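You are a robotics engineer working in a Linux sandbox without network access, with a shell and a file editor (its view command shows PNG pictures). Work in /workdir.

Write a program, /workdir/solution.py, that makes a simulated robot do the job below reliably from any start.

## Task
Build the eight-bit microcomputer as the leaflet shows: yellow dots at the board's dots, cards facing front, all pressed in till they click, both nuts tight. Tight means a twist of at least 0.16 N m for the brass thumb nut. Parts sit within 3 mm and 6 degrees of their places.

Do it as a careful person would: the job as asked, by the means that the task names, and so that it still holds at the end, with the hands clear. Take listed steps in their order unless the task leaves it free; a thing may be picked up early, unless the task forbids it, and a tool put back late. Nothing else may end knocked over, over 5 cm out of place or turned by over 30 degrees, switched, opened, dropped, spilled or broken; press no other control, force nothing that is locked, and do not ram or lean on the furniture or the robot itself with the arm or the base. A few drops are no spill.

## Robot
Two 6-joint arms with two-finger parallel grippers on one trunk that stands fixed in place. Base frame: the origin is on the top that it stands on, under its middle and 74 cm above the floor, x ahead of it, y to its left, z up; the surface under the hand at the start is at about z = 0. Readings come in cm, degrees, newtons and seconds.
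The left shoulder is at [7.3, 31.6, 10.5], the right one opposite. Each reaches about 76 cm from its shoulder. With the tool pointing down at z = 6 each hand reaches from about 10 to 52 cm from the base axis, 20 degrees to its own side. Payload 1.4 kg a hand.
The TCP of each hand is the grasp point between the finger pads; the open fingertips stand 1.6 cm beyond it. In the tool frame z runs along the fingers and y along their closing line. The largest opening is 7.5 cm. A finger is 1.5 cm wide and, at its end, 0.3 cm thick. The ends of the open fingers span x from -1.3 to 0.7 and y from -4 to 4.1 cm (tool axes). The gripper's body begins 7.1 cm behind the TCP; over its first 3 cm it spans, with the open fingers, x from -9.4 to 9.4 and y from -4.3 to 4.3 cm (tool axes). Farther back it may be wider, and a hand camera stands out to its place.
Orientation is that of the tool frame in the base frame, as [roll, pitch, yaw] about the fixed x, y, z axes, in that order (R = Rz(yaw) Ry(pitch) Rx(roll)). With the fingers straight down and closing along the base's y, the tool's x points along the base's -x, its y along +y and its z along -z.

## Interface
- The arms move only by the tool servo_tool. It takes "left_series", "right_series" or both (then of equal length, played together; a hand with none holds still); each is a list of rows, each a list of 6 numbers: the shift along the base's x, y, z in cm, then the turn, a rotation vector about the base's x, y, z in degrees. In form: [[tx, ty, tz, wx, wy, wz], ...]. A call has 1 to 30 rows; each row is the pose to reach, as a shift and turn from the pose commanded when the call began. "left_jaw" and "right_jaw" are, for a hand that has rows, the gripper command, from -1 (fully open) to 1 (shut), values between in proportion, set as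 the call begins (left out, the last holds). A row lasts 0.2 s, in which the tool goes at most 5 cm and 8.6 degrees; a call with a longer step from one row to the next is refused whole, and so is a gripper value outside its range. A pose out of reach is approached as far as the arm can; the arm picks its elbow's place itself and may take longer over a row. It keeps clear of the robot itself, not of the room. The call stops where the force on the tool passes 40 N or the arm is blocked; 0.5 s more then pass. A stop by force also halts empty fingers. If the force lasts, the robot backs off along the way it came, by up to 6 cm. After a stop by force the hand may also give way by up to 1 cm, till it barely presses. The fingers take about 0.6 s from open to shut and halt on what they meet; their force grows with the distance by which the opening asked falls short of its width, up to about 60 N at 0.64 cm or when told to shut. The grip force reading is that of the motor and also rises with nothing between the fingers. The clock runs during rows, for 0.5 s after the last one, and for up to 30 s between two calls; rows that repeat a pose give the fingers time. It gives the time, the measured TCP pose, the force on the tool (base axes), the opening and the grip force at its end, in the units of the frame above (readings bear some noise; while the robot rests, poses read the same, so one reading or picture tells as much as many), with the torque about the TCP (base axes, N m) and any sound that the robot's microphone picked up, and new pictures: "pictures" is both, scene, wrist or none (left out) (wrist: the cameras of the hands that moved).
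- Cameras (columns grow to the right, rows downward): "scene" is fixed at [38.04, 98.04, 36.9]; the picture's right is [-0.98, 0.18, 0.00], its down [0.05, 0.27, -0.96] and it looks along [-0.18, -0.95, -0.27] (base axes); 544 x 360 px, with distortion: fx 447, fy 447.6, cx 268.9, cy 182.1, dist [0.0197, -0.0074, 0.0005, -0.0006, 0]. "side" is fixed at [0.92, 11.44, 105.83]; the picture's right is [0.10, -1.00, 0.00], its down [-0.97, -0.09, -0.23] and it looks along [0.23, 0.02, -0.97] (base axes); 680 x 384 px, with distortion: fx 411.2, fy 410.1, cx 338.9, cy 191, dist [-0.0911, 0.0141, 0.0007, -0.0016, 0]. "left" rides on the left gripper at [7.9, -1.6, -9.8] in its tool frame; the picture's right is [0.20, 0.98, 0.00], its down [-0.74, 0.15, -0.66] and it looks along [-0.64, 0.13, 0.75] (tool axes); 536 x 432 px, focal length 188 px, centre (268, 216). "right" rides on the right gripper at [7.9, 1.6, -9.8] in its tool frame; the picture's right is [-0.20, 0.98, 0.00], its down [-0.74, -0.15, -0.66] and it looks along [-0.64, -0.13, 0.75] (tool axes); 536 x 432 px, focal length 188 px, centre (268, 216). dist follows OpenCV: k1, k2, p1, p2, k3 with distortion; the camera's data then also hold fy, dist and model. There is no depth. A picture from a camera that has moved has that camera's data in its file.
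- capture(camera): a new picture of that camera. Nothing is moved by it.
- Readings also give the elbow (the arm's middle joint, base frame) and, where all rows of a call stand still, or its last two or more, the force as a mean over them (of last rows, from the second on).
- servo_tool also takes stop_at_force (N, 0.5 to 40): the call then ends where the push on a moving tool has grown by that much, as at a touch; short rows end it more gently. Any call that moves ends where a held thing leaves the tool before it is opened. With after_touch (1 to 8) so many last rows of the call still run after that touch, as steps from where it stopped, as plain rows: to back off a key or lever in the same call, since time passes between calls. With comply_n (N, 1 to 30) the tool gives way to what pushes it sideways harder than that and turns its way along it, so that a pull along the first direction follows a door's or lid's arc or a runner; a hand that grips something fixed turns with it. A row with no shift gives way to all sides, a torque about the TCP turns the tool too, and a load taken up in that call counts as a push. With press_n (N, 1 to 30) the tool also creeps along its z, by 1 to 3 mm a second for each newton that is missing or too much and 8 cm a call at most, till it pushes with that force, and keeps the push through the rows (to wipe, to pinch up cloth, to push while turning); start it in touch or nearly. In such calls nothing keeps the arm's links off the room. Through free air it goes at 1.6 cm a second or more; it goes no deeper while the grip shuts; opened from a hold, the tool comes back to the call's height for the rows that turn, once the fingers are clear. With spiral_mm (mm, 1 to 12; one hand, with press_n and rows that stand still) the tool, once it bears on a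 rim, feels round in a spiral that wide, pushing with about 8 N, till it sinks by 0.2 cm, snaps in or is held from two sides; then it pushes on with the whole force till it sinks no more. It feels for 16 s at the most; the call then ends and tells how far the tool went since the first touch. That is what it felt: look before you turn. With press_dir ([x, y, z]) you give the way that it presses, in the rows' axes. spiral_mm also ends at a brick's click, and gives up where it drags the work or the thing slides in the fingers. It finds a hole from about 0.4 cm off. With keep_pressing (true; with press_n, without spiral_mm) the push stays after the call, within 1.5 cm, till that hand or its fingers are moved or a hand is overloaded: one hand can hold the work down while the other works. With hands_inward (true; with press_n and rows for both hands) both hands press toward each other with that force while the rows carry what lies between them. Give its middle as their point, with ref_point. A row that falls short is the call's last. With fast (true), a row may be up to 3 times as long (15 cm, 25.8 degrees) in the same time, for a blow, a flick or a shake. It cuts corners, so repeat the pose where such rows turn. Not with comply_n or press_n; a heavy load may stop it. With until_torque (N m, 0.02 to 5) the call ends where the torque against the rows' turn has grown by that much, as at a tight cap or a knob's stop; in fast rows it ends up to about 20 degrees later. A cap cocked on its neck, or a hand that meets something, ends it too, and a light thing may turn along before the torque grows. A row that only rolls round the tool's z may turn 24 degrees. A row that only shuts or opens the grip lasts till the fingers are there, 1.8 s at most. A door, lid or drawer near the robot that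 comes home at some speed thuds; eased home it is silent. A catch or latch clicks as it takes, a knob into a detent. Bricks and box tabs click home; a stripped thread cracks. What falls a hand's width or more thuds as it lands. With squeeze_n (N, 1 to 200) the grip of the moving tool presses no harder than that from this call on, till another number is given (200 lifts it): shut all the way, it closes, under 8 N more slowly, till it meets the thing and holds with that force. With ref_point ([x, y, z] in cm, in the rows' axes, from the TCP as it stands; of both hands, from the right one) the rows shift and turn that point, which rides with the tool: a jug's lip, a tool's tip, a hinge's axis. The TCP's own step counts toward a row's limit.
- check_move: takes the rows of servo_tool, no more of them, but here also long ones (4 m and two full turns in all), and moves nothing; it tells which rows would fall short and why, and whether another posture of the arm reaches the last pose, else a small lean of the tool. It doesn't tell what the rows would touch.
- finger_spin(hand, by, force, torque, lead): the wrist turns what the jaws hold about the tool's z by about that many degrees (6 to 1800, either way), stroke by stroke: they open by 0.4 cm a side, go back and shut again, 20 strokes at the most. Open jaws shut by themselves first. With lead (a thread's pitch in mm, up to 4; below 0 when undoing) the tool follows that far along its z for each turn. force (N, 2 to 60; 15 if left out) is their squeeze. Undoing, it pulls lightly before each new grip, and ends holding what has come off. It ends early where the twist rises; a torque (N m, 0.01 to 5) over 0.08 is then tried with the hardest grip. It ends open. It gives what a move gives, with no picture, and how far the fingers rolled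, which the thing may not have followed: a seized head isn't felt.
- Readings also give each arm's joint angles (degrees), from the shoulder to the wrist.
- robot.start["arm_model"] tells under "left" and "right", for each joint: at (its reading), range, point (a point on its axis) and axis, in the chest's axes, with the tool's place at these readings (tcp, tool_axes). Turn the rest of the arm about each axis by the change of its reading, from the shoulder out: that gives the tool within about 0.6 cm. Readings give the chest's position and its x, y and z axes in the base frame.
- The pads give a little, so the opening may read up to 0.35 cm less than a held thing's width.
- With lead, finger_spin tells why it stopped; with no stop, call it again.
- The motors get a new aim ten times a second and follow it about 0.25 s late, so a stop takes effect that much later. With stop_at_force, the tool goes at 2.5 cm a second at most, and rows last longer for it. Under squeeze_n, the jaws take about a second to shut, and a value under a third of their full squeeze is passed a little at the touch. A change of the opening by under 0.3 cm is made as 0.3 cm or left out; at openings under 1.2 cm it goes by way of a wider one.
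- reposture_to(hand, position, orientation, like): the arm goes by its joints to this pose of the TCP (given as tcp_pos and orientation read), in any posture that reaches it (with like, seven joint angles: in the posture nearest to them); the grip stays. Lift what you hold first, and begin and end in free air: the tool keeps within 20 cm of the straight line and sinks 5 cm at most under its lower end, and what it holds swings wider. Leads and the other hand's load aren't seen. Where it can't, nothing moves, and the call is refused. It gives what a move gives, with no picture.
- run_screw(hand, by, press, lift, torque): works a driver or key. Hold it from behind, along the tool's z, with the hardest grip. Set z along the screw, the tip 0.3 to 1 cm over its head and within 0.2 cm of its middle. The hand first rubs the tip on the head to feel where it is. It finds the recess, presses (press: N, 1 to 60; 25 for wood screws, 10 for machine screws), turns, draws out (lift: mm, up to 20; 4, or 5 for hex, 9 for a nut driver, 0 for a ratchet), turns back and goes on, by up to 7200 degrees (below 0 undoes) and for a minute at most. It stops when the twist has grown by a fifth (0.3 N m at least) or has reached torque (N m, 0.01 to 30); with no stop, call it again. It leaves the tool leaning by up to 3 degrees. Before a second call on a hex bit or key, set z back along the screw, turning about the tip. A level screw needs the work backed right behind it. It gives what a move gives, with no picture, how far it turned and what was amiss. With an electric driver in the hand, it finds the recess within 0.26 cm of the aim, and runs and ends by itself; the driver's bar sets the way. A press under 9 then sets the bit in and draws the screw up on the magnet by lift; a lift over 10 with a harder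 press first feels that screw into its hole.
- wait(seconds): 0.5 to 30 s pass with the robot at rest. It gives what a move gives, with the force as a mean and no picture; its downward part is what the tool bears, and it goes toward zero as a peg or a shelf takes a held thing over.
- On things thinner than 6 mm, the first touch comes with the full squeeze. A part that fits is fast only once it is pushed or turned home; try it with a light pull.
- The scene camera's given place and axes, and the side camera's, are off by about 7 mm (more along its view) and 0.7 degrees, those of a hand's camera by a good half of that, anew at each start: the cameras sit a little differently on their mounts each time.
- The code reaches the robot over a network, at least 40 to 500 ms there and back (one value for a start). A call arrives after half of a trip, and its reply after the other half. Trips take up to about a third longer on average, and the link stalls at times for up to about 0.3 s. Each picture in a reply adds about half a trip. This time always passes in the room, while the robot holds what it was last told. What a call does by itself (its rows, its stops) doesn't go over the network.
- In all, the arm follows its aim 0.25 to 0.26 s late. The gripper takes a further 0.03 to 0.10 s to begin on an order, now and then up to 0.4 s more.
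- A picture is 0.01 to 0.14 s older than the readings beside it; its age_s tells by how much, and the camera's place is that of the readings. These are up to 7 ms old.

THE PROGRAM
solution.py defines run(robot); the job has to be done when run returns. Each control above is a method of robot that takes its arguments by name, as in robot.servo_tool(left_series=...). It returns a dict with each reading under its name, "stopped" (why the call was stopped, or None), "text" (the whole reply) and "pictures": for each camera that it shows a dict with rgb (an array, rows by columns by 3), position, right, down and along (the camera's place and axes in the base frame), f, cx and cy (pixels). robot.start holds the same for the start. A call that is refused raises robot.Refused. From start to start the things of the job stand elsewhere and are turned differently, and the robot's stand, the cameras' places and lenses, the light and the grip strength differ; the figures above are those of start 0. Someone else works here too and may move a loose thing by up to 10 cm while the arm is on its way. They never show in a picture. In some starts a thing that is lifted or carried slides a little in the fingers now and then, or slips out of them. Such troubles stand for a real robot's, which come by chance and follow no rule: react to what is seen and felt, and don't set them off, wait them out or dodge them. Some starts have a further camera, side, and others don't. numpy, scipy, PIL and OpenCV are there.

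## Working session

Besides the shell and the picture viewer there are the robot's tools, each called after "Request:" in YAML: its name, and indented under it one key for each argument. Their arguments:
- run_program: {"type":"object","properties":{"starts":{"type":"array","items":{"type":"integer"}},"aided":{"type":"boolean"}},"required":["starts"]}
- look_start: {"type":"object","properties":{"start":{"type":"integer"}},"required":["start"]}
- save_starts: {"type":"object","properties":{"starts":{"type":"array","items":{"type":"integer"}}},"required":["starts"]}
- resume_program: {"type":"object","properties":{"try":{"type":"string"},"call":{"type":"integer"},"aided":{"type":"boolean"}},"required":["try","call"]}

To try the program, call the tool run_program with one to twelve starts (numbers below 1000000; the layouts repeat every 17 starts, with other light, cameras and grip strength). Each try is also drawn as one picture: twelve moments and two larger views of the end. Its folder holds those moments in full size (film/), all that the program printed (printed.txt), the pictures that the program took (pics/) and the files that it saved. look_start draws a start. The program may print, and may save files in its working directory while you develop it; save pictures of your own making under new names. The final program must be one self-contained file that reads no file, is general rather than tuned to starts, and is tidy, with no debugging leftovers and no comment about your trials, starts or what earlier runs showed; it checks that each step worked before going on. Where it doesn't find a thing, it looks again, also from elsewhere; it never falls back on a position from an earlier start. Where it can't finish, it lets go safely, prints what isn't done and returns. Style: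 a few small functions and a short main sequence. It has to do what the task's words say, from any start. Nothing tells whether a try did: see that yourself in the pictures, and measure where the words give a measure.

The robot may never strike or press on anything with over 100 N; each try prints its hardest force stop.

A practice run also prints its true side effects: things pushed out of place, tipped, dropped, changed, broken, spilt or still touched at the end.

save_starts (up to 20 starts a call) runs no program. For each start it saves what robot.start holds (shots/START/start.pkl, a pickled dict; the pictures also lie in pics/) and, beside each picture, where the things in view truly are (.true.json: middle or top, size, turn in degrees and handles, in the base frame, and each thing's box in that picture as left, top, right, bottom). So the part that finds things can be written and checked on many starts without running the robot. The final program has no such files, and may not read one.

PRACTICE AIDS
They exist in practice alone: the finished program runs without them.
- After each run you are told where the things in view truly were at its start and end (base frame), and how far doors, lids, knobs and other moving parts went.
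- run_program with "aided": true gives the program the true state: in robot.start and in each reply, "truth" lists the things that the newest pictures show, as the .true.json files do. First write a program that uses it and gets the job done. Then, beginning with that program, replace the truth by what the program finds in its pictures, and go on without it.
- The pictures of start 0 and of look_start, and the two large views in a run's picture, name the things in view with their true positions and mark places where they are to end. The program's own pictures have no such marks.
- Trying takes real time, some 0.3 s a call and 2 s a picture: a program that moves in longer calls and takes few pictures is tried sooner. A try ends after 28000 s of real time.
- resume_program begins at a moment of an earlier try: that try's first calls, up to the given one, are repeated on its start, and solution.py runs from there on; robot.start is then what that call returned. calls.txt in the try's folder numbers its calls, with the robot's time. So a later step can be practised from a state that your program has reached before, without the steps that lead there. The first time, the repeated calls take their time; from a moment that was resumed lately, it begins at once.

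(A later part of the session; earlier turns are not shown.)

Request:
run_program:
  starts: [0]
  aided: true

```text
start 0: the program ran to its end; ended at 18 s after 16 calls; force stops 0; side effects: none; picture: runs/002_start0/film.png
truly, at the start (base frame, cm): green main board middle [38.1, 14.7, 4.9], turned -89.0 degrees; hold-down bar middle [38.1, 32.6, 0.5], turned -96.0 degrees; white processor chip middle [29.2, -10.0, 0.8], turned -89.0 degrees; black memory chip middle [19.8, -17.1, 0.8], turned -89.0 degrees; black memory chip middle [24.4, -9.8, 0.8], turned -89.0 degrees; grey window chip middle [14.8, -10.0, 0.8], turned -89.0 degrees; purple timer chip middle [24.6, -17.0, 0.8], turned -89.0 degrees; silver clock module middle [29.4, -17.4, 0.9], turned -89.0 degrees; blue relay middle [15.0, -17.2, 1.3], turned -89.0 degrees; red circuit card middle [30.4, 45.1, 3.9], turned -75.0 degrees; yellow circuit card middle [22.3, 42.9, 3.9], turned -75.0 degrees; blue circuit card middle [38.5, 47.3, 3.9], turned -75.0 degrees; white circuit card middle [34.5, 46.2, 3.9], turned -75.0 degrees; black circuit card middle [26.4, 44.0, 3.9], turned -75.0 degrees; brass thumb nut middle [34.2, -16.5, 1.1], turned -89.0 degrees; brass thumb nut middle [34.0, -9.3, 1.1], turned -89.0 degrees
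truly, at the end (base frame, cm): green main board middle [38.1, 14.7, 4.9], turned -89.0 degrees; hold-down bar middle [38.1, 32.6, 0.5], turned -96.0 degrees; white processor chip middle [29.2, -10.0, 0.8], turned -89.0 degrees; black memory chip middle [19.8, -17.1, 0.8], turned -89.0 degrees; black memory chip middle [24.4, -9.8, 0.8], turned -89.0 degrees; grey window chip middle [14.8, -10.0, 0.8], turned -89.0 degrees; purple timer chip middle [24.6, -17.0, 0.8], turned -89.0 degrees; silver clock module middle [29.4, -17.4, 0.9], turned -89.0 degrees; blue relay middle [15.0, -17.2, 1.3], turned -89.0 degrees; red circuit card middle [30.4, 45.1, 3.9], turned -75.0 degrees; yellow circuit card middle [22.3, 42.9, 3.9], turned -75.0 degrees; blue circuit card middle [38.5, 47.3, 3.9], turned -75.0 degrees; white circuit card middle [34.5, 46.2, 3.9], turned -75.0 degrees; black circuit card middle [26.4, 44.0, 3.9], turned -75.0 degrees; brass thumb nut middle [34.2, -16.5, 1.1], turned -89.0 degrees; brass thumb nut middle [34.0, -9.3, 1.1], turned -89.0 degrees
wrist_torque: [-0.08, -0.05, -0.07]
left_finger_gap: 7.49
left_finger_force: 0.1
left_joint angles: [26.7, 31.3, 0.0, 42.5, 86.6, 97.8, 24.9]
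left_elbow: [20.01, 22.9, 33.1]
left hand out of reach, approached as far as the arm can: row 5 (row 5: joint 4 at its end (1 is at the shoulder); short by 1.1 cm and 0.0 degrees)
right_tcp_pos: [39.79, -29.33, 12.5]
right_orientation: [179.2, -0.6, 179.8]
right_ft_force: [0.3, -0.3, 0.2]
right_wrist_torque: [-0.01, 0.0, 0.01]
right_finger_gap: 7.49
right_finger_force: 0.0
right_joint angles: [0.6, 25.3, 0.0, 73.6, 81.6, 89.2, 0.8]
right_elbow: [19.3, -29.89, 34.39]
left joints allow a turn about the tool's z of: [10.0, -90.0]
chest position: [-0.02, 0.01, 10.51]
chest axes: [[1.0, 0.0, 0.0], [0.0, 1.0, 0.0], [0.0, 0.0, 1.0]]
time: 14.8
left_tcp_pos: [43.01, 11.84, 11.34]
left_orientation: [179.3, 17.0, 179.5]
left_ft_force: [5.2, -2.0, 0.7]
left_wrist_torque: [-0.03, 0.09, -0.05]
left_finger_gap: 7.49
left_finger_force: 0.0
left_joint angles: [26.8, 26.1, 0.0, 74.3, 64.5, 98.1, 25.3]
left_elbow: [18.21, 23.91, 34.19]
right_tcp_pos: [39.79, -29.33, 12.5]
right_orientation: [179.2, -0.6, 179.8]
right_ft_force: [0.7, 0.4, -0.3]
right_wrist_torque: [-0.05, -0.06, -0.01]
right_finger_gap: 7.49
right_finger_force: 0.0
right_joint angles: [0.6, 25.3, 0.0, 73.6, 81.6, 89.2, 0.8]
right_elbow: [19.29, -29.8, 34.41]
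left joints allow a turn about the tool's z of: [150.0, -90.0]
chest position: [-0.02, 0.01, 10.51]
chest axes: [[1.0, 0.0, 0.0], [0.0, 1.0, 0.0], [0.0, 0.0, 1.0]]
dict_keys(['stopped', 'text', 'taken', 'truth', 'pictures']) taken
time: 17.4
left_tcp_pos: [37.0, 16.39, 11.58]
left_orientation: [179.7, -7.2, -179.4]
left_ft_force: [-3.4, 0.0, -0.2]
left_wrist_torque: [0.07, -0.02, 0.03]
left_finger_gap: 7.49
left_finger_force: 0.0
left_joint angles: [20.0, 30.9, 0.0, 68.9, 87.0, 87.7, 20.5]
left_elbow: [20.6, 24.7, 33.11]
left hand out of reach, approached as far as the arm can: row 6 (row 6: joint 4 at its end (1 is at the shoulder); short by 1.8 cm and 6.0 degrees)
right_tcp_pos: [39.79, -29.33, 12.5]
right_orientation: [179.2, -0.6, 179.8]
right_ft_force: [-0.5, 0.3, 0.1]
right_wrist_torque: [0.0, -0.01, -0.01]
right_finger_gap: 7.49
right_finger_force: 0.0
right_joint angles: [0.6, 25.3, 0.0, 73.6, 81.6, 89.2, 0.8]
right_elbow: [19.29, -29.8, 34.41]
left joints allow a turn about the tool's z of: [140.0, -100.0]
chest position: [-0.02, 0.01, 10.51]
chest axes: [[1.0, 0.0, 0.0], [0.0, 1.0, 0.0], [0.0, 0.0, 1.0]]
```

```bash
cd /workdir; ls -R runs/002_start0; cat runs/002_start0/calls.txt | cut -c1-200; head -5 runs/002_start0/printed.txt; grep -E "left_tcp|left_ori|out of reach" runs/002_start0/printed.txt
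```

```text
runs/002_start0:
calls.txt
film
film.png
pics
printed.txt
solution.py

runs/002_start0/film:
00_0s.png
01_0s.png
02_6s.png
03_6s.png
04_6s.png
05_13s.png
06_13s.png
07_18s.png
08_18s.png
09_18s.png
10_18s.png
11_18s.png

runs/002_start0/pics:
000_left.json
000_left.png
000_right.json
000_right.png
000_scene.json
000_scene.png
000_side.json
000_side.png
003_left.json
003_left.png
006_left.json
006_left.png
008_left.json
008_left.png
010_left.json
010_left.png
013_left.json
013_left.png
015_left.json
015_left.png
017_left.json
017_left.png
018_scene.json
018_scene.png
1 1.5 s servo_tool
2 4.4 s servo_tool
3 4.6 s capture
4 6.3 s servo_tool
5 6.6 s capture
6 8.6 s servo_tool
7 8.8 s capture
8 10.6 s servo_tool
9 10.8 s capture
10 12.9 s servo_tool
11 13.1 s capture
12 14.8 s servo_tool
13 15.1 s capture
14 17.4 s servo_tool
15 17.6 s capture
16 18.0 s capture
/workdir/runs/002_start0 ['.link', 'solution.py', 'printed.txt', 'pics'] solution.py ['Refused', '__class__', '__delattr__', '__dict__', '__dir__', '__doc__', '__eq__', '__firstlineno__', '__format__', '__ge__', '__getattr__', '__getattribute__', '__getstate__', '__gt__', '__hash__', '__init__', '__init_subclass__', '__le__', '__lt__', '__module__', '__ne__', '__new__', '__reduce__', '__reduce_ex__', '__repr__', '__setattr__', '__sizeof__', '__static_attributes__', '__str__', '__subclasshook__', '__weakref__', '_answer', '_n', 'start']
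time: 1.5
left_tcp_pos: [22.63, 48.15, 17.13]
left_orientation: [-179.5, -1.0, 179.6]
left_ft_force: [-1.6, 0.4, -2.4]
left_tcp_pos: [22.63, 48.15, 17.13]
left_orientation: [-179.5, -1.0, 179.6]
left hand out of reach, approached as far as the arm can: row 4 (row 4: joint 4 at its end (1 is at the shoulder); short by 2.6 cm and 0.0 degrees)
left_tcp_pos: [43.24, 30.64, 22.2]
left_orientation: [-179.5, 19.3, 179.6]
left_tcp_pos: [42.93, 30.64, 12.43]
left_orientation: [-179.4, 16.5, 179.9]
left_tcp_pos: [44.25, 20.42, 22.37]
left_orientation: [-178.6, 21.9, 179.3]
left_tcp_pos: [42.99, 20.89, 12.54]
left_orientation: [179.8, 16.5, 179.8]
left_tcp_pos: [43.62, 11.57, 21.61]
left_orientation: [-178.5, 21.0, 179.8]
left hand out of reach, approached as far as the arm can: row 5 (row 5: joint 4 at its end (1 is at the shoulder); short by 1.1 cm and 0.0 degrees)
left_tcp_pos: [43.01, 11.84, 11.34]
left_orientation: [179.3, 17.0, 179.5]
left_tcp_pos: [37.0, 16.39, 11.58]
left_orientation: [179.7, -7.2, -179.4]
left hand out of reach, approached as far as the arm can: row 6 (row 6: joint 4 at its end (1 is at the shoulder); short by 1.8 cm and 6.0 degrees)
```

View /workdir/runs/002_start0/film.png

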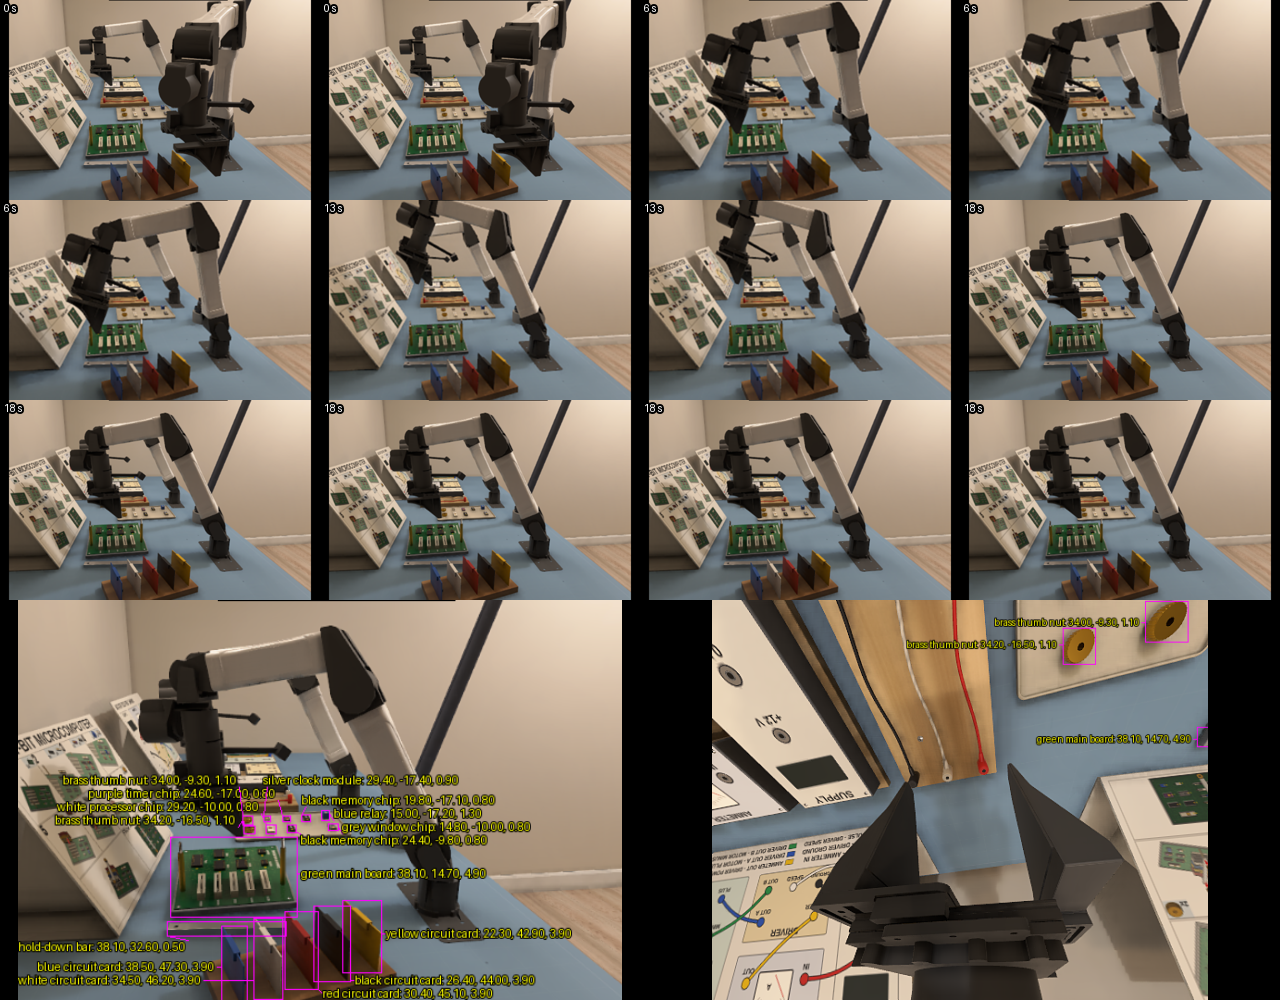

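```bash
cd /workdir; cat > mont.py <<'EOF'
import sys,cv2,numpy as np
# usage: mont.py out cols scale [rot] files...
out,cols,sc=sys.argv[1],int(sys.argv[2]),float(sys.argv[3])
fs=sys.argv[4:]
rot=False
if fs[0]=='rot': rot=True; fs=fs[1:]
crop=None
if fs[0].startswith('crop='): crop=[int(a) for a in fs[0][5:].split(',')]; fs=fs[1:]
ims=[]
for f in fs:
    im=cv2.imread(f)
    if crop: im=im[crop[1]:crop[3],crop[0]:crop[2]]
    if rot: im=im[::-1,::-1]
    im=cv2.resize(im,None,fx=sc,fy=sc,interpolation=cv2.INTER_CUBIC if sc>=1 else cv2.INTER_AREA)
    cv2.putText(im,f.split('/')[-1][:-4],(3,14),0,0.45,(0,255,255),1)
    ims.append(im)
H=max(i.shape[0] for i in ims);W=max(i.shape[1] for i in ims)
ims=[cv2.copyMakeBorder(i,0,H-i.shape[0],0,W-i.shape[1],cv2.BORDER_CONSTANT) for i in ims]
while len(ims)%cols: ims.append(np.zeros_like(ims[0]))
cv2.imwrite(out,np.vstack([np.hstack(ims[i:i+cols]) for i in range(0,len(ims),cols)]))
EOF
python3 mont.py v/a.png 3 1 rot runs/002_start0/pics/0{03,06,08,10,13,17}_left.png
```

```text
(no output)
```

View /workdir/v/a.png

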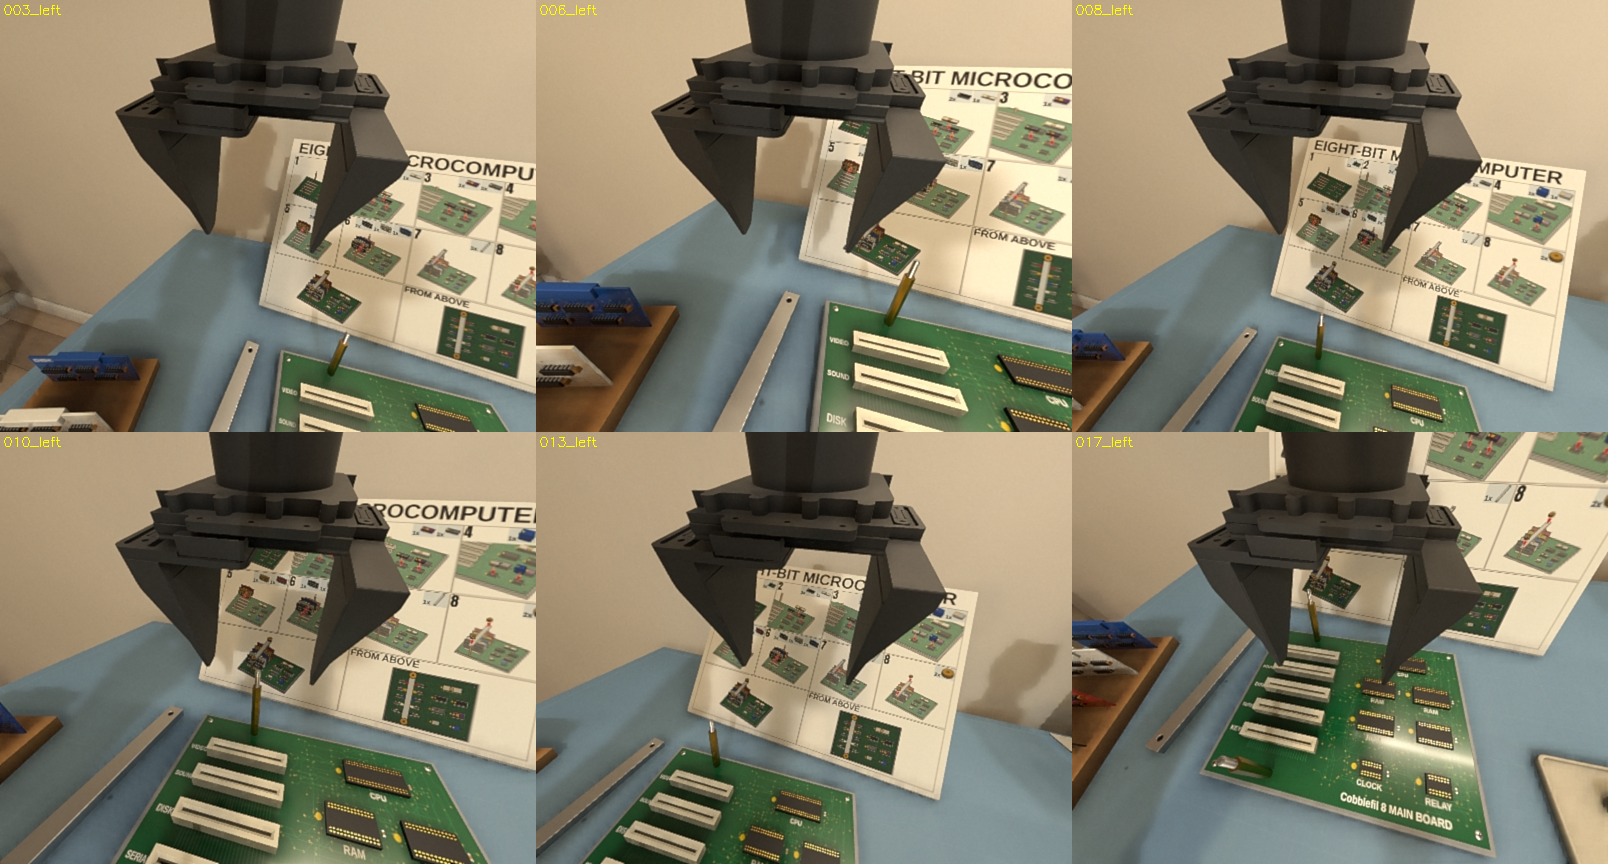

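```bash
cd /workdir; cat > lib.py <<'EOF'
import numpy as np, pickle, cv2
from scipy.spatial.transform import Rotation as Rot
np.set_printoptions(precision=2,suppress=True,linewidth=180)
def R_of(o): return Rot.from_euler('xyz',o,degrees=True).as_matrix()
def rv(v): return Rot.from_rotvec(v,degrees=True).as_matrix()
def lg(R): return Rot.from_matrix(R).as_rotvec(degrees=True)
Rx=lambda a:rv([a,0,0]);Ry=lambda a:rv([0,a,0]);Rz=lambda a:rv([0,0,a])
DOWN=R_of([180,0,180])
IDX=[0,1,3,4,5,6]
class Kin:
    def __init__(s,start,side):
        m=start['arm_model'][side]; c=np.array(start['chest position'])
        s.at=np.array(m['at'])[IDX]; s.rng=np.array(m['range'])[IDX]
        s.pt=np.array(m['point'])[IDX]+c; s.ax=np.array(m['axis'])[IDX]; s.ax/=np.linalg.norm(s.ax,axis=1)[:,None]
        s.tcp=np.array(m['tcp'])+c; s.R0=Rot.from_matrix(np.array(m['tool_axes']).T).as_matrix()
    def fk(s,q,jac=False):
        R=np.eye(3);t=np.zeros(3);P=[];A=[]
        for i in range(6):
            P.append(R@s.pt[i]+t);A.append(R@s.ax[i])
            Ri=cv2.Rodrigues(s.ax[i]*np.radians(q[i]-s.at[i]))[0]
            t=t+R@(s.pt[i]-Ri@s.pt[i]);R=R@Ri
        p=R@s.tcp+t;R=R@s.R0
        if not jac: return p,R
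        J=np.array([np.r_[np.cross(a,p-o)*np.pi/180,a] for a,o in zip(A,P)]).T
        return p,R,J
    def ik(s,p,R,q=None):
        q=np.array(s.at if q is None else q,float)
        for _ in range(60):
            a,B,J=s.fk(q,True); e=np.r_[p-a,lg(R@B.T)]
            if np.abs(e).max()<1e-4: break
            d=np.linalg.solve(J.T@J+1e-6*np.eye(6),J.T@e); q+=d*min(1,25/np.abs(d).max())
        return q,np.abs(e).max()
    def margin(s,q): return np.minimum(q-s.rng[:,0],s.rng[:,1]-q).min()
class Arm:
    def __init__(s,robot,side):
        s.r=robot;s.side=side;s.read(robot.start);s.cp=s.p.copy();s.cR=s.R.copy()
        s.k=Kin(robot.start if 'arm_model' in robot.start else pickle.load(open('/workdir/shots/0/start.pkl','rb')),side);s.log=[]
    def read(s,o):
        s.o=o;s.p=np.array(o[s.side+'_tcp_pos']);s.R=R_of(o[s.side+'_orientation']);s.q=np.array(o[s.side+'_joint angles'])[IDX]
        s.f=np.array(o[s.side+'_ft_force']);s.gap=o[s.side+'_finger_gap']
    def rows(s,rows,jaw=None,**k):
        if jaw is not None: k[s.side+'_jaw']=jaw
        o=s.r.servo_tool(**{s.side+'_series':[[float(a) for a in r] for r in rows]},**k)
        s.read(o); s.cp=s.cp+np.array(rows[-1][:3]); s.cR=rv(rows[-1][3:])@s.cR
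        extra=[l for l in o['text'].split('\n') if not any(l.startswith(x) for x in('time','left_','right_','chest','left joints','right joints','truth'))]
        if extra or o['stopped']: print('  !!',o['stopped'],extra)
        if o['stopped'] or 'out of reach' in o['text']: s.cp=s.p.copy();s.cR=s.R.copy()
        return o
    def go(s,p,R,v=3,hold=0,**k):
        d=np.array(p)-s.cp; w=lg(R@s.cR.T)
        n=int(max(np.linalg.norm(d)/v,np.linalg.norm(w)/7))+1
        return s.rows([np.r_[d,w]*min(1,(i+1)/n) for i in range(n+hold)],**k)
    def show(s,t=''):
        print(t,'t',s.o['time'],'p',s.p,'err',s.p-s.cp,lg(s.R@s.cR.T),'q',s.q,'F',s.f,'gap',s.gap)
    def snap(s,name=None):
        o=s.r.capture(camera=s.side); pic=o['pictures'][s.side]
        s.log.append(dict(name=name,pic=pic,p=s.p,R=s.R,q=s.q,gap=s.gap,truth=o.get('truth'),cp=s.cp,cR=s.cR))
        return pic
    def save(s): pickle.dump(s.log,open(s.side+'_log.pkl','wb'))
EOF
python3 - <<'EOF'
from lib import *
st=pickle.load(open('shots/0/start.pkl','rb'))
k=Kin(st,'left')
print(k.fk(np.array([26.8, 26.1,  74.3, 64.5, 98.1, 25.3]))[0],Rot.from_matrix(k.fk(np.array([26.8, 26.1,  74.3, 64.5, 98.1, 25.3]))[1]).as_euler('xyz',degrees=True))
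k=Kin(st,'right')
# reach with tool down, camera inboard (yaw radial)
for yaw in (0,90,117,-90):
  print('yaw',yaw)
  for z in (2,6,10,12,14,16,18,20):
    s=''
    for r in range(8,62,2):
        q,e=k.ik(np.array([6+r,-30,z]),Rz(yaw)@DOWN,[0,30,70,80,90,0])
        s+='%4s'%(r if e<1e-3 and k.margin(q)>0 else '.')
    print(z,s)
EOF
```

```text
[43.01 11.85 11.37] [179.31  17.09 179.47]
yaw 0
2    8  10  12  14  16  18  20  22  24  26  28  30  32  34  36  38  40  42  44  46   .   .   .   .   .   .   .
6    8  10  12  14  16  18  20  22  24  26  28  30  32  34  36  38  40  42  44   .   .   .   .   .   .   .   .
10    8  10  12  14  16  18  20  22  24  26  28  30  32  34  36  38  40   .   .   .   .   .   .   .   .   .   .
12    8  10  12  14  16  18  20  22  24  26  28  30  32  34  36  38   .   .   .   .   .   .   .   .   .   .   .
14    .  10  12  14  16  18  20  22  24  26  28  30  32  34  36   .   .   .   .   .   .   .   .   .   .   .   .
16    .   .   .  14  16  18  20  22  24  26  28  30  32   .   .   .   .   .   .   .   .   .   .   .   .   .   .
18    .   .   .   .   .   .   .  22   .   .   .   .   .   .   .   .   .   .   .   .   .   .   .   .   .   .   .
20    .   .   .   .   .   .   .   .   .   .   .   .   .   .   .   .   .   .   .   .   .   .   .   .   .   .   .
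yaw 90
2    8  10  12  14  16  18  20  22  24  26  28  30  32  34  36  38  40  42  44  46  48  50   .   .   .   .   .
6    8  10  12  14  16  18  20  22  24  26  28  30  32  34  36  38  40  42  44  46  48   .   .   .   .   .   .
10    8  10  12  14  16  18  20  22  24  26  28  30  32  34  36  38  40  42  44   .   .   .   .   .   .   .   .
12    .  10  12  14  16  18  20  22  24  26  28  30  32  34  36  38  40  42   .   .   .   .   .   .   .   .   .
14    .   .  12  14  16  18  20  22  24  26  28  30  32  34  36  38  40   .   .   .   .   .   .   .   .   .   .
16    .   .   .   .  16  18  20  22  24  26  28  30  32  34  36   .   .   .   .   .   .   .   .   .   .   .   .
18    .   .   .   .   .   .   .   .   .  26   .   .   .   .   .   .   .   .   .   .   .   .   .   .   .   .   .
20    .   .   .   .   .   .   .   .   .   .   .   .   .   .   .   .   .   .   .   .   .   .   .   .   .   .   .
yaw 117
2    8  10  12  14  16  18  20  22  24  26  28  30  32  34  36  38  40  42  44  46  48  50  52   .   .   .   .
6    8  10  12  14  16  18  20  22  24  26  28  30  32  34  36  38  40  42  44  46  48  50   .   .   .   .   .
10    .  10  12  14  16  18  20  22  24  26  28  30  32  34  36  38  40  42  44  46   .   .   .   .   .   .   .
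12    .   .  12  14  16  18  20  22  24  26  28  30  32  34  36  38  40  42  44   .   .   .   .   .   .   .   .
14    .   .   .   .  16  18  20  22  24  26  28  30  32  34  36  38  40  42   .   .   .   .   .   .   .   .   .
16    .   .   .   .   .   .  20  22  24  26  28  30  32  34  36  38   .   .   .   .   .   .   .   .   .   .   .
18    .   .   .   .   .   .   .   .   .   .  28   .   .   .   .   .   .   .   .   .   .   .   .   .   .   .   .
20    .   .   .   .   .   .   .   .   .   .   .   .   .   .   .   .   .   .   .   .   .   .   .   .   .   .   .
yaw -90
2    8  10  12  14  16  18  20  22  24  26  28  30  32  34  36  38  40  42  44  46  48  50   .   .   .   .   .
6    8  10  12  14  16  18  20  22  24  26  28  30  32  34  36  38  40  42  44  46  48   .   .   .   .   .   .
10    8  10  12  14  16  18  20  22  24  26  28  30  32  34  36  38  40  42  44   .   .   .   .   .   .   .   .
12    .  10  12  14  16  18  20  22  24  26  28  30  32  34  36  38  40  42   .   .   .   .   .   .   .   .   .
14    .   .  12  14  16  18  20  22  24  26  28  30  32  34  36  38  40   .   .   .   .   .   .   .   .   .   .
16    .   .   .   .  16  18  20  22  24  26  28  30  32  34  36   .   .   .   .   .   .   .   .   .   .   .   .
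18    .   .   .   .   .   .   .   .   .  26   .   .   .   .   .   .   .   .   .   .   .   .   .   .   .   .   .
20    .   .   .   .   .   .   .   .   .   .   .   .   .   .   .   .   .   .   .   .   .   .   .   .   .   .   .
```

```bash
cd /workdir; cat >> lib.py <<'EOF'
def cam_axes(p): return np.array([p['right'],p['down'],p['along']],float)
def camK(p): return np.array([[p['f'],0,p['cx']],[0,p.get('fy',p['f']),p['cy']],[0,0,1.]])
def rays(p,uv):
    uv=np.array(uv,float).reshape(-1,1,2)
    n=cv2.undistortPoints(uv,camK(p),np.array(p.get('dist',[0,0,0,0,0]),float)).reshape(-1,2)
    return np.c_[n,np.ones(len(n))]@cam_axes(p)
def on_z(p,uv,z):
    d=rays(p,uv);c=np.array(p['position']);return c+d*((z-c[2])/d[:,2])[:,None]
def proj(p,X):
    X=(np.array(X,float).reshape(-1,3)-np.array(p['position']))@cam_axes(p).T
    return cv2.projectPoints(X,np.zeros(3),np.zeros(3),camK(p),np.array(p.get('dist',[0,0,0,0,0]),float))[0].reshape(-1,2)
def tri(obs):
    A=np.zeros((3,3));b=np.zeros(3)
    for p,uv in obs:
        d=rays(p,uv)[0];d/=np.linalg.norm(d);M=np.eye(3)-np.outer(d,d);A+=M;b+=M@np.array(p['position'])
    return np.linalg.solve(A,b)
def load(f):
    import json
    p=json.load(open(f[:-4]+'.json'));p['rgb']=cv2.imread(f)[...,::-1].copy();return p
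EOF
python3 - <<'EOF'
from lib import *
s=load('shots/0/pics/000_side.png')
print(on_z(s,[(283,87),(434,109)],0))
a=load('runs/002_start0/pics/008_left.png');b=load('runs/002_start0/pics/013_left.png');c=load('runs/002_start0/pics/003_left.png');sc=load('runs/002_start0/pics/018_scene.png')
f=lambda x,y:(535-x,431-y)
print(on_z(a,[f(1272-1072,295),f(1553-1072,390)],0))
print(tri([(a,f(1586-1072,170)),(b,f(978-536,591-432))]))
print(tri([(a,f(1311-1072,136)),(c,f(295,138))]))
EOF
```

```text
[[ 54.5   32.51   0.  ]
 [ 51.92 -10.45   0.  ]]
[[52.54 32.09 -0.  ]
 [48.32 -8.48  0.  ]]
[63.33 -9.14 24.67]
[68.53 30.59 24.45]
```

```bash
cd /workdir; cat > solution.py <<'EOF'
import sys; sys.path.insert(0,'/workdir')
from lib import *
def run(robot):
    L=Arm(robot,'left')
    L.go([25,45,15],DOWN)
    L.go([42,30,24],Ry(-50)@DOWN)
    o=np.array([53.5,32.3,0]);u=np.array([-3.5,-41.8,0]);u/=np.linalg.norm(u)
    w=np.array([13.7,-1.1,24.5]);w/=np.linalg.norm(w); n=np.cross(w,u)
    if n[0]<0:n=-n
    print(n)
    R=Rz(-5)@Ry(-62)@DOWN
    for h,ys in ((27,(5,15,25,35)),(19,(35,25,15,5)),(13,(10,28))):
        for y in ys:
            RR=R if h>14 else Rz(-5)@Ry(-45)@DOWN
            p=o+u*y+w*h-n*6
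            print(p,L.k.ik(p,RR,L.q))
            L.go(p,RR);L.show();L.snap()
    L.save()
EOF
```

```text
(no output)
```

Request:
run_program:
  starts: [0]

```text
start 0: the program ran to its end; ended at 25 s after 22 calls; force stops 0; side effects: none; picture: runs/003_start0/film.png
truly, at the start (base frame, cm): green main board middle [38.1, 14.7, 4.9], turned -89.0 degrees; hold-down bar middle [38.1, 32.6, 0.5], turned -96.0 degrees; white processor chip middle [29.2, -10.0, 0.8], turned -89.0 degrees; black memory chip middle [19.8, -17.1, 0.8], turned -89.0 degrees; black memory chip middle [24.4, -9.8, 0.8], turned -89.0 degrees; grey window chip middle [14.8, -10.0, 0.8], turned -89.0 degrees; purple timer chip middle [24.6, -17.0, 0.8], turned -89.0 degrees; silver clock module middle [29.4, -17.4, 0.9], turned -89.0 degrees; blue relay middle [15.0, -17.2, 1.3], turned -89.0 degrees; red circuit card middle [30.4, 45.1, 3.9], turned -75.0 degrees; yellow circuit card middle [22.3, 42.9, 3.9], turned -75.0 degrees; blue circuit card middle [38.5, 47.3, 3.9], turned -75.0 degrees; white circuit card middle [34.5, 46.2, 3.9], turned -75.0 degrees; black circuit card middle [26.4, 44.0, 3.9], turned -75.0 degrees; brass thumb nut middle [34.2, -16.5, 1.1], turned -89.0 degrees; brass thumb nut middle [34.0, -9.3, 1.1], turned -89.0 degrees
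truly, at the end (base frame, cm): green main board middle [38.1, 14.7, 4.9], turned -89.0 degrees; hold-down bar middle [38.1, 32.6, 0.5], turned -96.0 degrees; white processor chip middle [29.2, -10.0, 0.8], turned -89.0 degrees; black memory chip middle [19.8, -17.1, 0.8], turned -89.0 degrees; black memory chip middle [24.4, -9.8, 0.8], turned -89.0 degrees; grey window chip middle [14.8, -10.0, 0.8], turned -89.0 degrees; purple timer chip middle [24.6, -17.0, 0.8], turned -89.0 degrees; silver clock module middle [29.4, -17.4, 0.9], turned -89.0 degrees; blue relay middle [15.0, -17.2, 1.3], turned -89.0 degrees; red circuit card middle [30.4, 45.1, 3.9], turned -75.0 degrees; yellow circuit card middle [22.3, 42.9, 3.9], turned -75.0 degrees; blue circuit card middle [38.5, 47.3, 3.9], turned -75.0 degrees; white circuit card middle [34.5, 46.2, 3.9], turned -75.0 degrees; black circuit card middle [26.4, 44.0, 3.9], turned -75.0 degrees; brass thumb nut middle [34.2, -16.5, 1.1], turned -89.0 degrees; brass thumb nut middle [34.0, -9.3, 1.1], turned -89.0 degrees
 6.5 p [60.12 27.34 25.75] err [-0.92  0.64 -0.73] [-0.13  1.51  1.36] q [ 2.5 19.8 70.  29.8 88.9 -0.4] F [-5.9  0.  -3. ] gap 7.49
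[60.2  16.73 26.48] (array([16.3 , 23.84, 63.71, 30.93, 99.97,  5.36]), np.float64(9.990342960719545e-05))
 t 8.5 p [59.92 16.5  27.1 ] err [-0.28 -0.23  0.62] [-0.27 -0.88 -1.85] q [16.1 22.6 64.7 30.  98.1  4.4] F [-6.6  2.4 -4.9] gap 7.49
[59.37  6.77 26.48] (array([ 28.48,  33.66,  48.22,  38.23, 110.6 ,  11.53]), np.float64(1.1526748266987852e-07))
 t 10.6 p [59.15  6.89 27.43] err [-0.22  0.12  0.95] [-0.6  -0.95 -1.48] q [ 28.1  31.9  49.6  37.1 108.9  10.6] F [-7.4  4.4 -6. ] gap 7.49
[58.53 -3.2  26.48] (array([ 38.77,  60.4 ,   0.01,  62.21, 119.39,  17.42]), np.float64(1.292958418173562))
  !! None ['left hand out of reach, approached as far as the arm can: row 3 (row 3: the arm is stretched; short by 1.0 cm and 0.0 degrees)']
 t 12.5 p [58.6   0.24 28.12] err [0. 0. 0.] [0. 0. 0.] q [ 35.3  48.9  18.2  51.8 115.3  14.7] F [-3.   2.7 -0.6] gap 7.49
[54.63 -2.89 19.51] (array([ 41.39,  34.29,  62.76,  26.4 , 121.59,  19.08]), np.float64(9.93469484456e-09))
 t 14.5 p [54.5  -2.66 16.97] err [-0.13  0.23 -2.54] [ 2.89  3.77 -0.14] q [ 41.2  37.   61.2  30.  121.1  19.1] F [ 2.7 -2.1  1.6] gap 7.49
[55.47  7.08 19.51] (array([ 30.6 ,  20.61,  83.77,  16.16, 112.43,  12.68]), np.float64(5.156834959052503e-09))
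 t 16.5 p [55.66  6.93 16.84] err [ 0.19 -0.15 -2.67] [2.26 3.3  2.59] q [ 31.3  24.6  81.4  19.2 115.4  14.5] F [ 5.5 -3.   1.9] gap 7.49
[56.3  17.04 19.51] (array([ 17.45,  12.9 ,  94.3 ,  11.38, 100.98,   5.92]), np.float64(9.514778153629777e-05))
 t 18.5 p [56.64 17.07 17.03] err [ 0.34  0.03 -2.48] [1.71 3.17 2.82] q [ 18.3  16.4  93.   13.1 104.5   7.3] F [ 5.9 -1.3  1.8] gap 7.49
[57.13 27.01 19.51] (array([ 2.82, 10.77, 97.03, 10.22, 88.08, -1.02]), np.float64(4.6754618551858584e-05))
 t 20.6 p [57.53 27.14 17.  ] err [ 0.4   0.13 -2.51] [1.36 3.4  2.91] q [ 3.9 13.9 96.3 11.3 92.1 -0.1] F [ 6.2 -1.   1.4] gap 7.49
[53.79 22.26 14.27] (array([10.12, 16.3 , 90.8 , 28.03, 93.62,  3.63]), np.float64(2.1202098210437725e-06))
 t 22.4 p [54.4  22.48 12.96] err [ 0.61  0.22 -1.31] [ 1.32 -0.24 -0.56] q [10.  17.7 92.  25.4 94.1  2.2] F [-6.5  1.2 -2.3] gap 7.49
[52.29  4.33 14.27] (array([ 33.48,  29.8 ,  71.06,  37.84, 109.71,  20.99]), np.float64(5.534338214374657e-07))
 t 25.0 p [52.58  4.48 13.06] err [ 0.29  0.15 -1.21] [ 0.73  0.83 -0.77] q [ 33.1  30.8  71.7  36.9 109.   19.9] F [-5.2  4.2 -1.2] gap 7.49
```

```bash
cd /workdir; ls runs/003_start0/pics | grep left.png; python3 - <<'EOF'
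from lib import *
lg_=pickle.load(open('runs/003_start0/left_log.pkl','rb'))
o=np.array([53.5,32.3,0]);u=np.array([-3.5,-41.8,0]);u/=np.linalg.norm(u)
w=np.array([13.7,-1.1,24.5]);w/=np.linalg.norm(w)
S=30
U,W=np.meshgrid(np.arange(-3,45,1/S),np.arange(31,-2,-1/S))
X=o+U[...,None]*u+W[...,None]*w
for i,l in enumerate(lg_):
    uv=proj(l['pic'],X).reshape(*U.shape,2).astype(np.float32)
    im=cv2.remap(l['pic']['rgb'][...,::-1].copy(),uv,None,cv2.INTER_CUBIC)
    cv2.imwrite(f'v/lf{i}.png',im)
EOF
python3 mont.py v/a.png 4 0.28 v/lf?.png
```

```text
000_left.png
005_left.png
007_left.png
009_left.png
012_left.png
014_left.png
016_left.png
019_left.png
021_left.png
023_left.png
026_left.png
```

View /workdir/v/a.png

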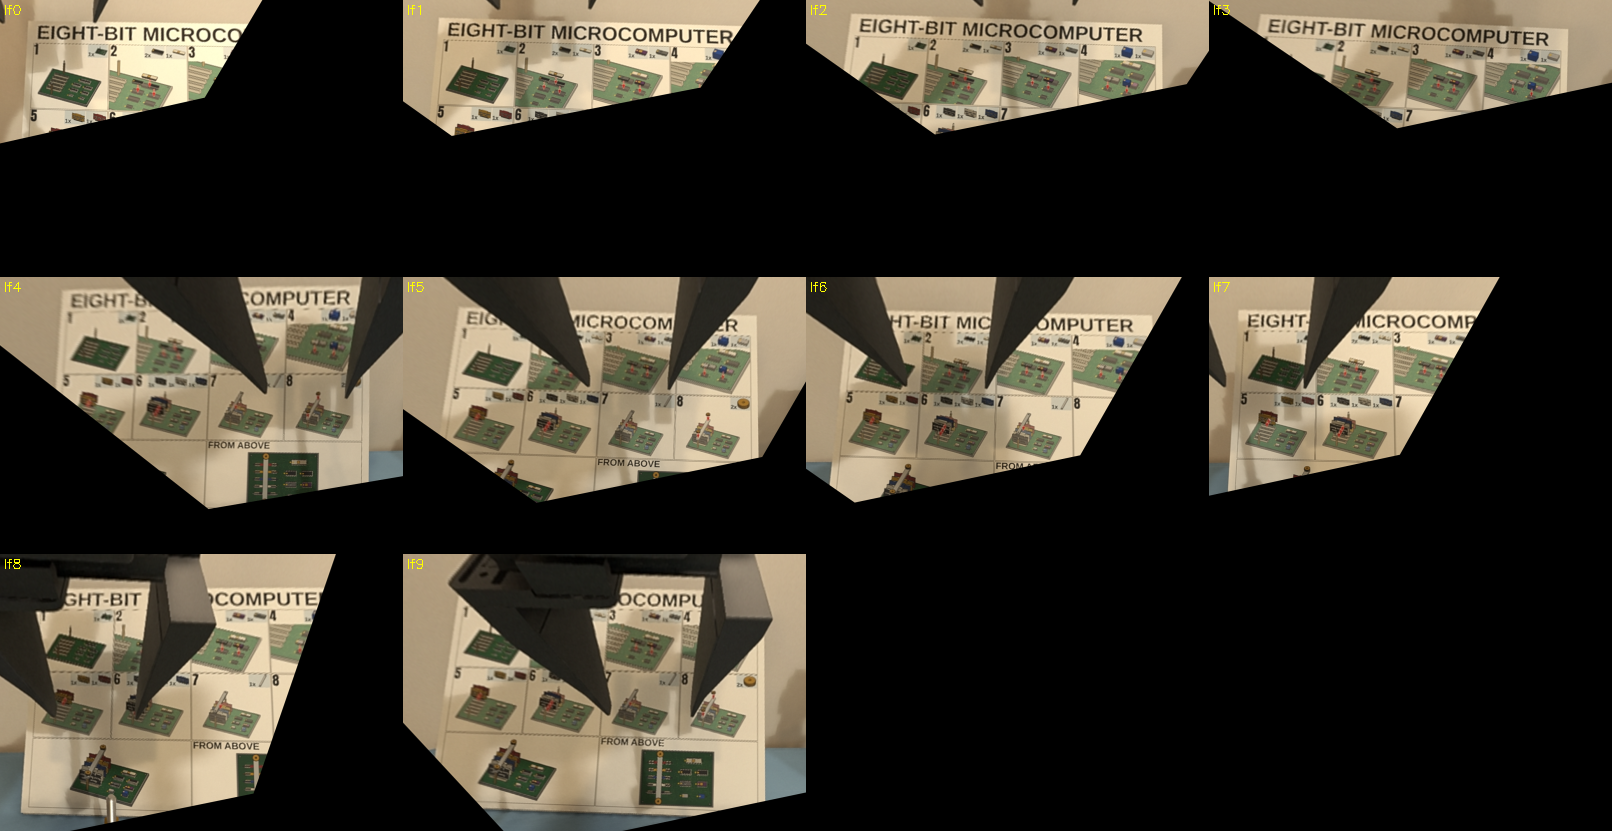

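```bash
cd /workdir; python3 - <<'EOF'
import cv2,numpy as np
a=cv2.imread('v/lf1.png')[130:400,120:760]; b=cv2.imread('v/lf3.png')[130:420,640:1280]
c=cv2.imread('v/lf7.png')[380:660,80:720]; d=cv2.imread('v/lf5.png')[390:670,660:1300]
e=cv2.imread('v/lf9.png')[630:930,200:840]; f=cv2.imread('v/lf9.png')[630:930,660:1300]
im=np.vstack([np.hstack([a,b[:270]]),np.hstack([c,d]),np.hstack([e,f])])
cv2.imwrite('v/a.png',cv2.resize(im,None,fx=1.45,fy=1.45,interpolation=cv2.INTER_CUBIC))
EOF
```

```text
(no output)
```

View /workdir/v/a.png

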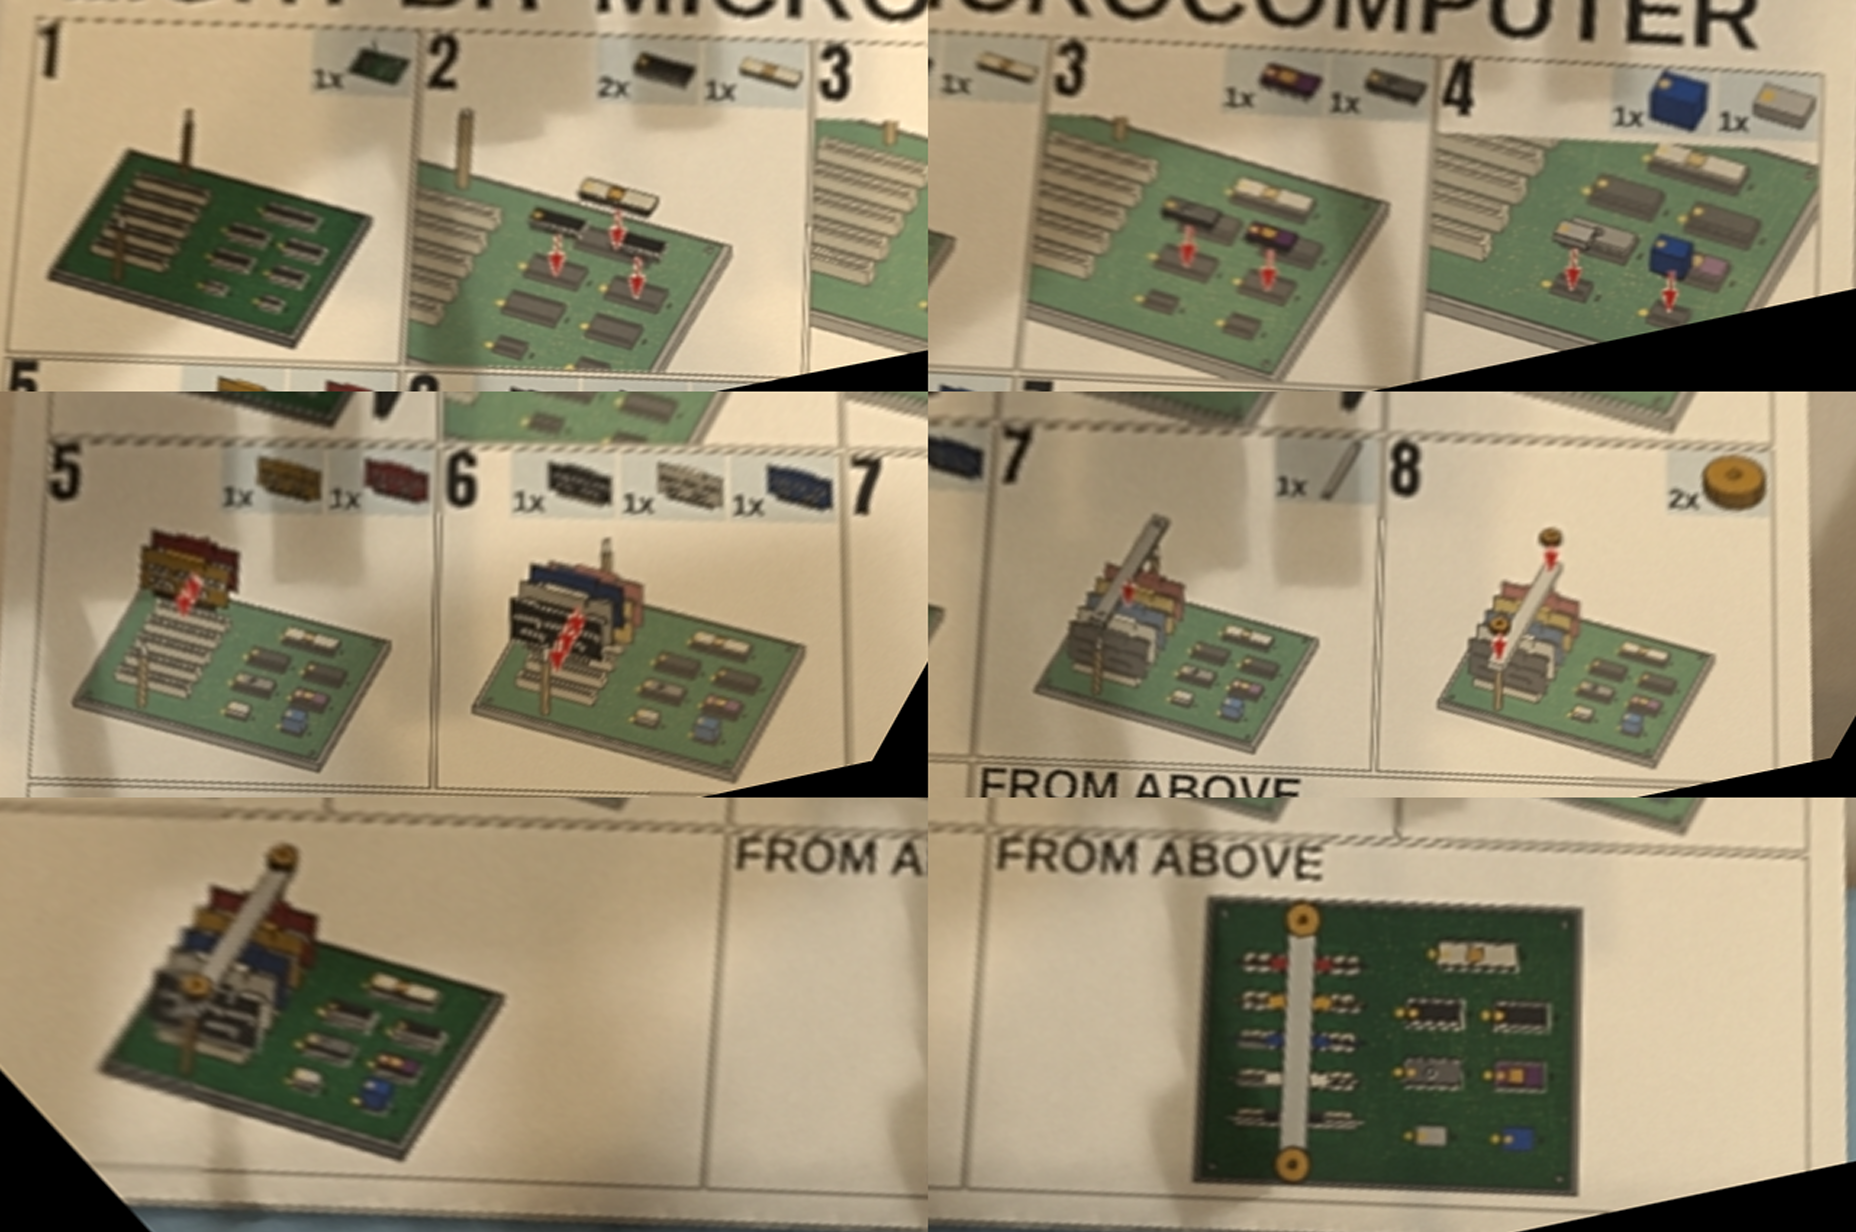

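```bash
cd /workdir
cat > solution.py <<'EOF'
import sys; sys.path.insert(0,'/workdir')
from lib import *
def run(robot):
    L=Arm(robot,'left');R=Arm(robot,'right')
    L.go([22,48,14],DOWN)
    for p,RR in [([20,43,11],Rz(15)@Ry(-20)@DOWN),([16,42,6],Rz(15)@Ry(-30)@DOWN),([22,43,13],Rz(15)@DOWN),([34,46,13],Rz(15)@DOWN),([32,44,12],Rz(-75)@DOWN),([36,33,13],Rz(0)@DOWN),([38,33,6],Rz(0)@Ry(-10)@DOWN),([36,30,14],DOWN),([40,19,14],Rz(-10)@DOWN),([40,8,14],Rz(-30)@Ry(-10)@DOWN),([41,8,6],Rz(0)@DOWN),([36,8,5],Rz(0)@DOWN),([36,8,5],Rz(0)@Ry(-30)@DOWN),([36,8,14],Rz(0)@Ry(-30)@DOWN),([30,20,15],Rz(0)@Ry(-30)@DOWN),([22,19,8],Rz(0)@Ry(-30)@DOWN),([22,30,14],Rz(0)@Ry(-10)@DOWN)]:
        L.go(p,RR);L.show();L.snap()
    for p,RR in [([32,-13,12],DOWN),([33,-13,5],DOWN),([27,-13,5],DOWN),([20,-13,5],DOWN),([27,-13,4],Ry(-35)@DOWN),([15,-13,5],Ry(-35)@DOWN),([29,-10,4],Rz(90)@Ry(-35)@DOWN),([25,-17,4],Rz(90)@DOWN)]:
        R.go(p,RR);R.show();R.snap()
    L.save();R.save()
EOF
```

```text
(no output)
```

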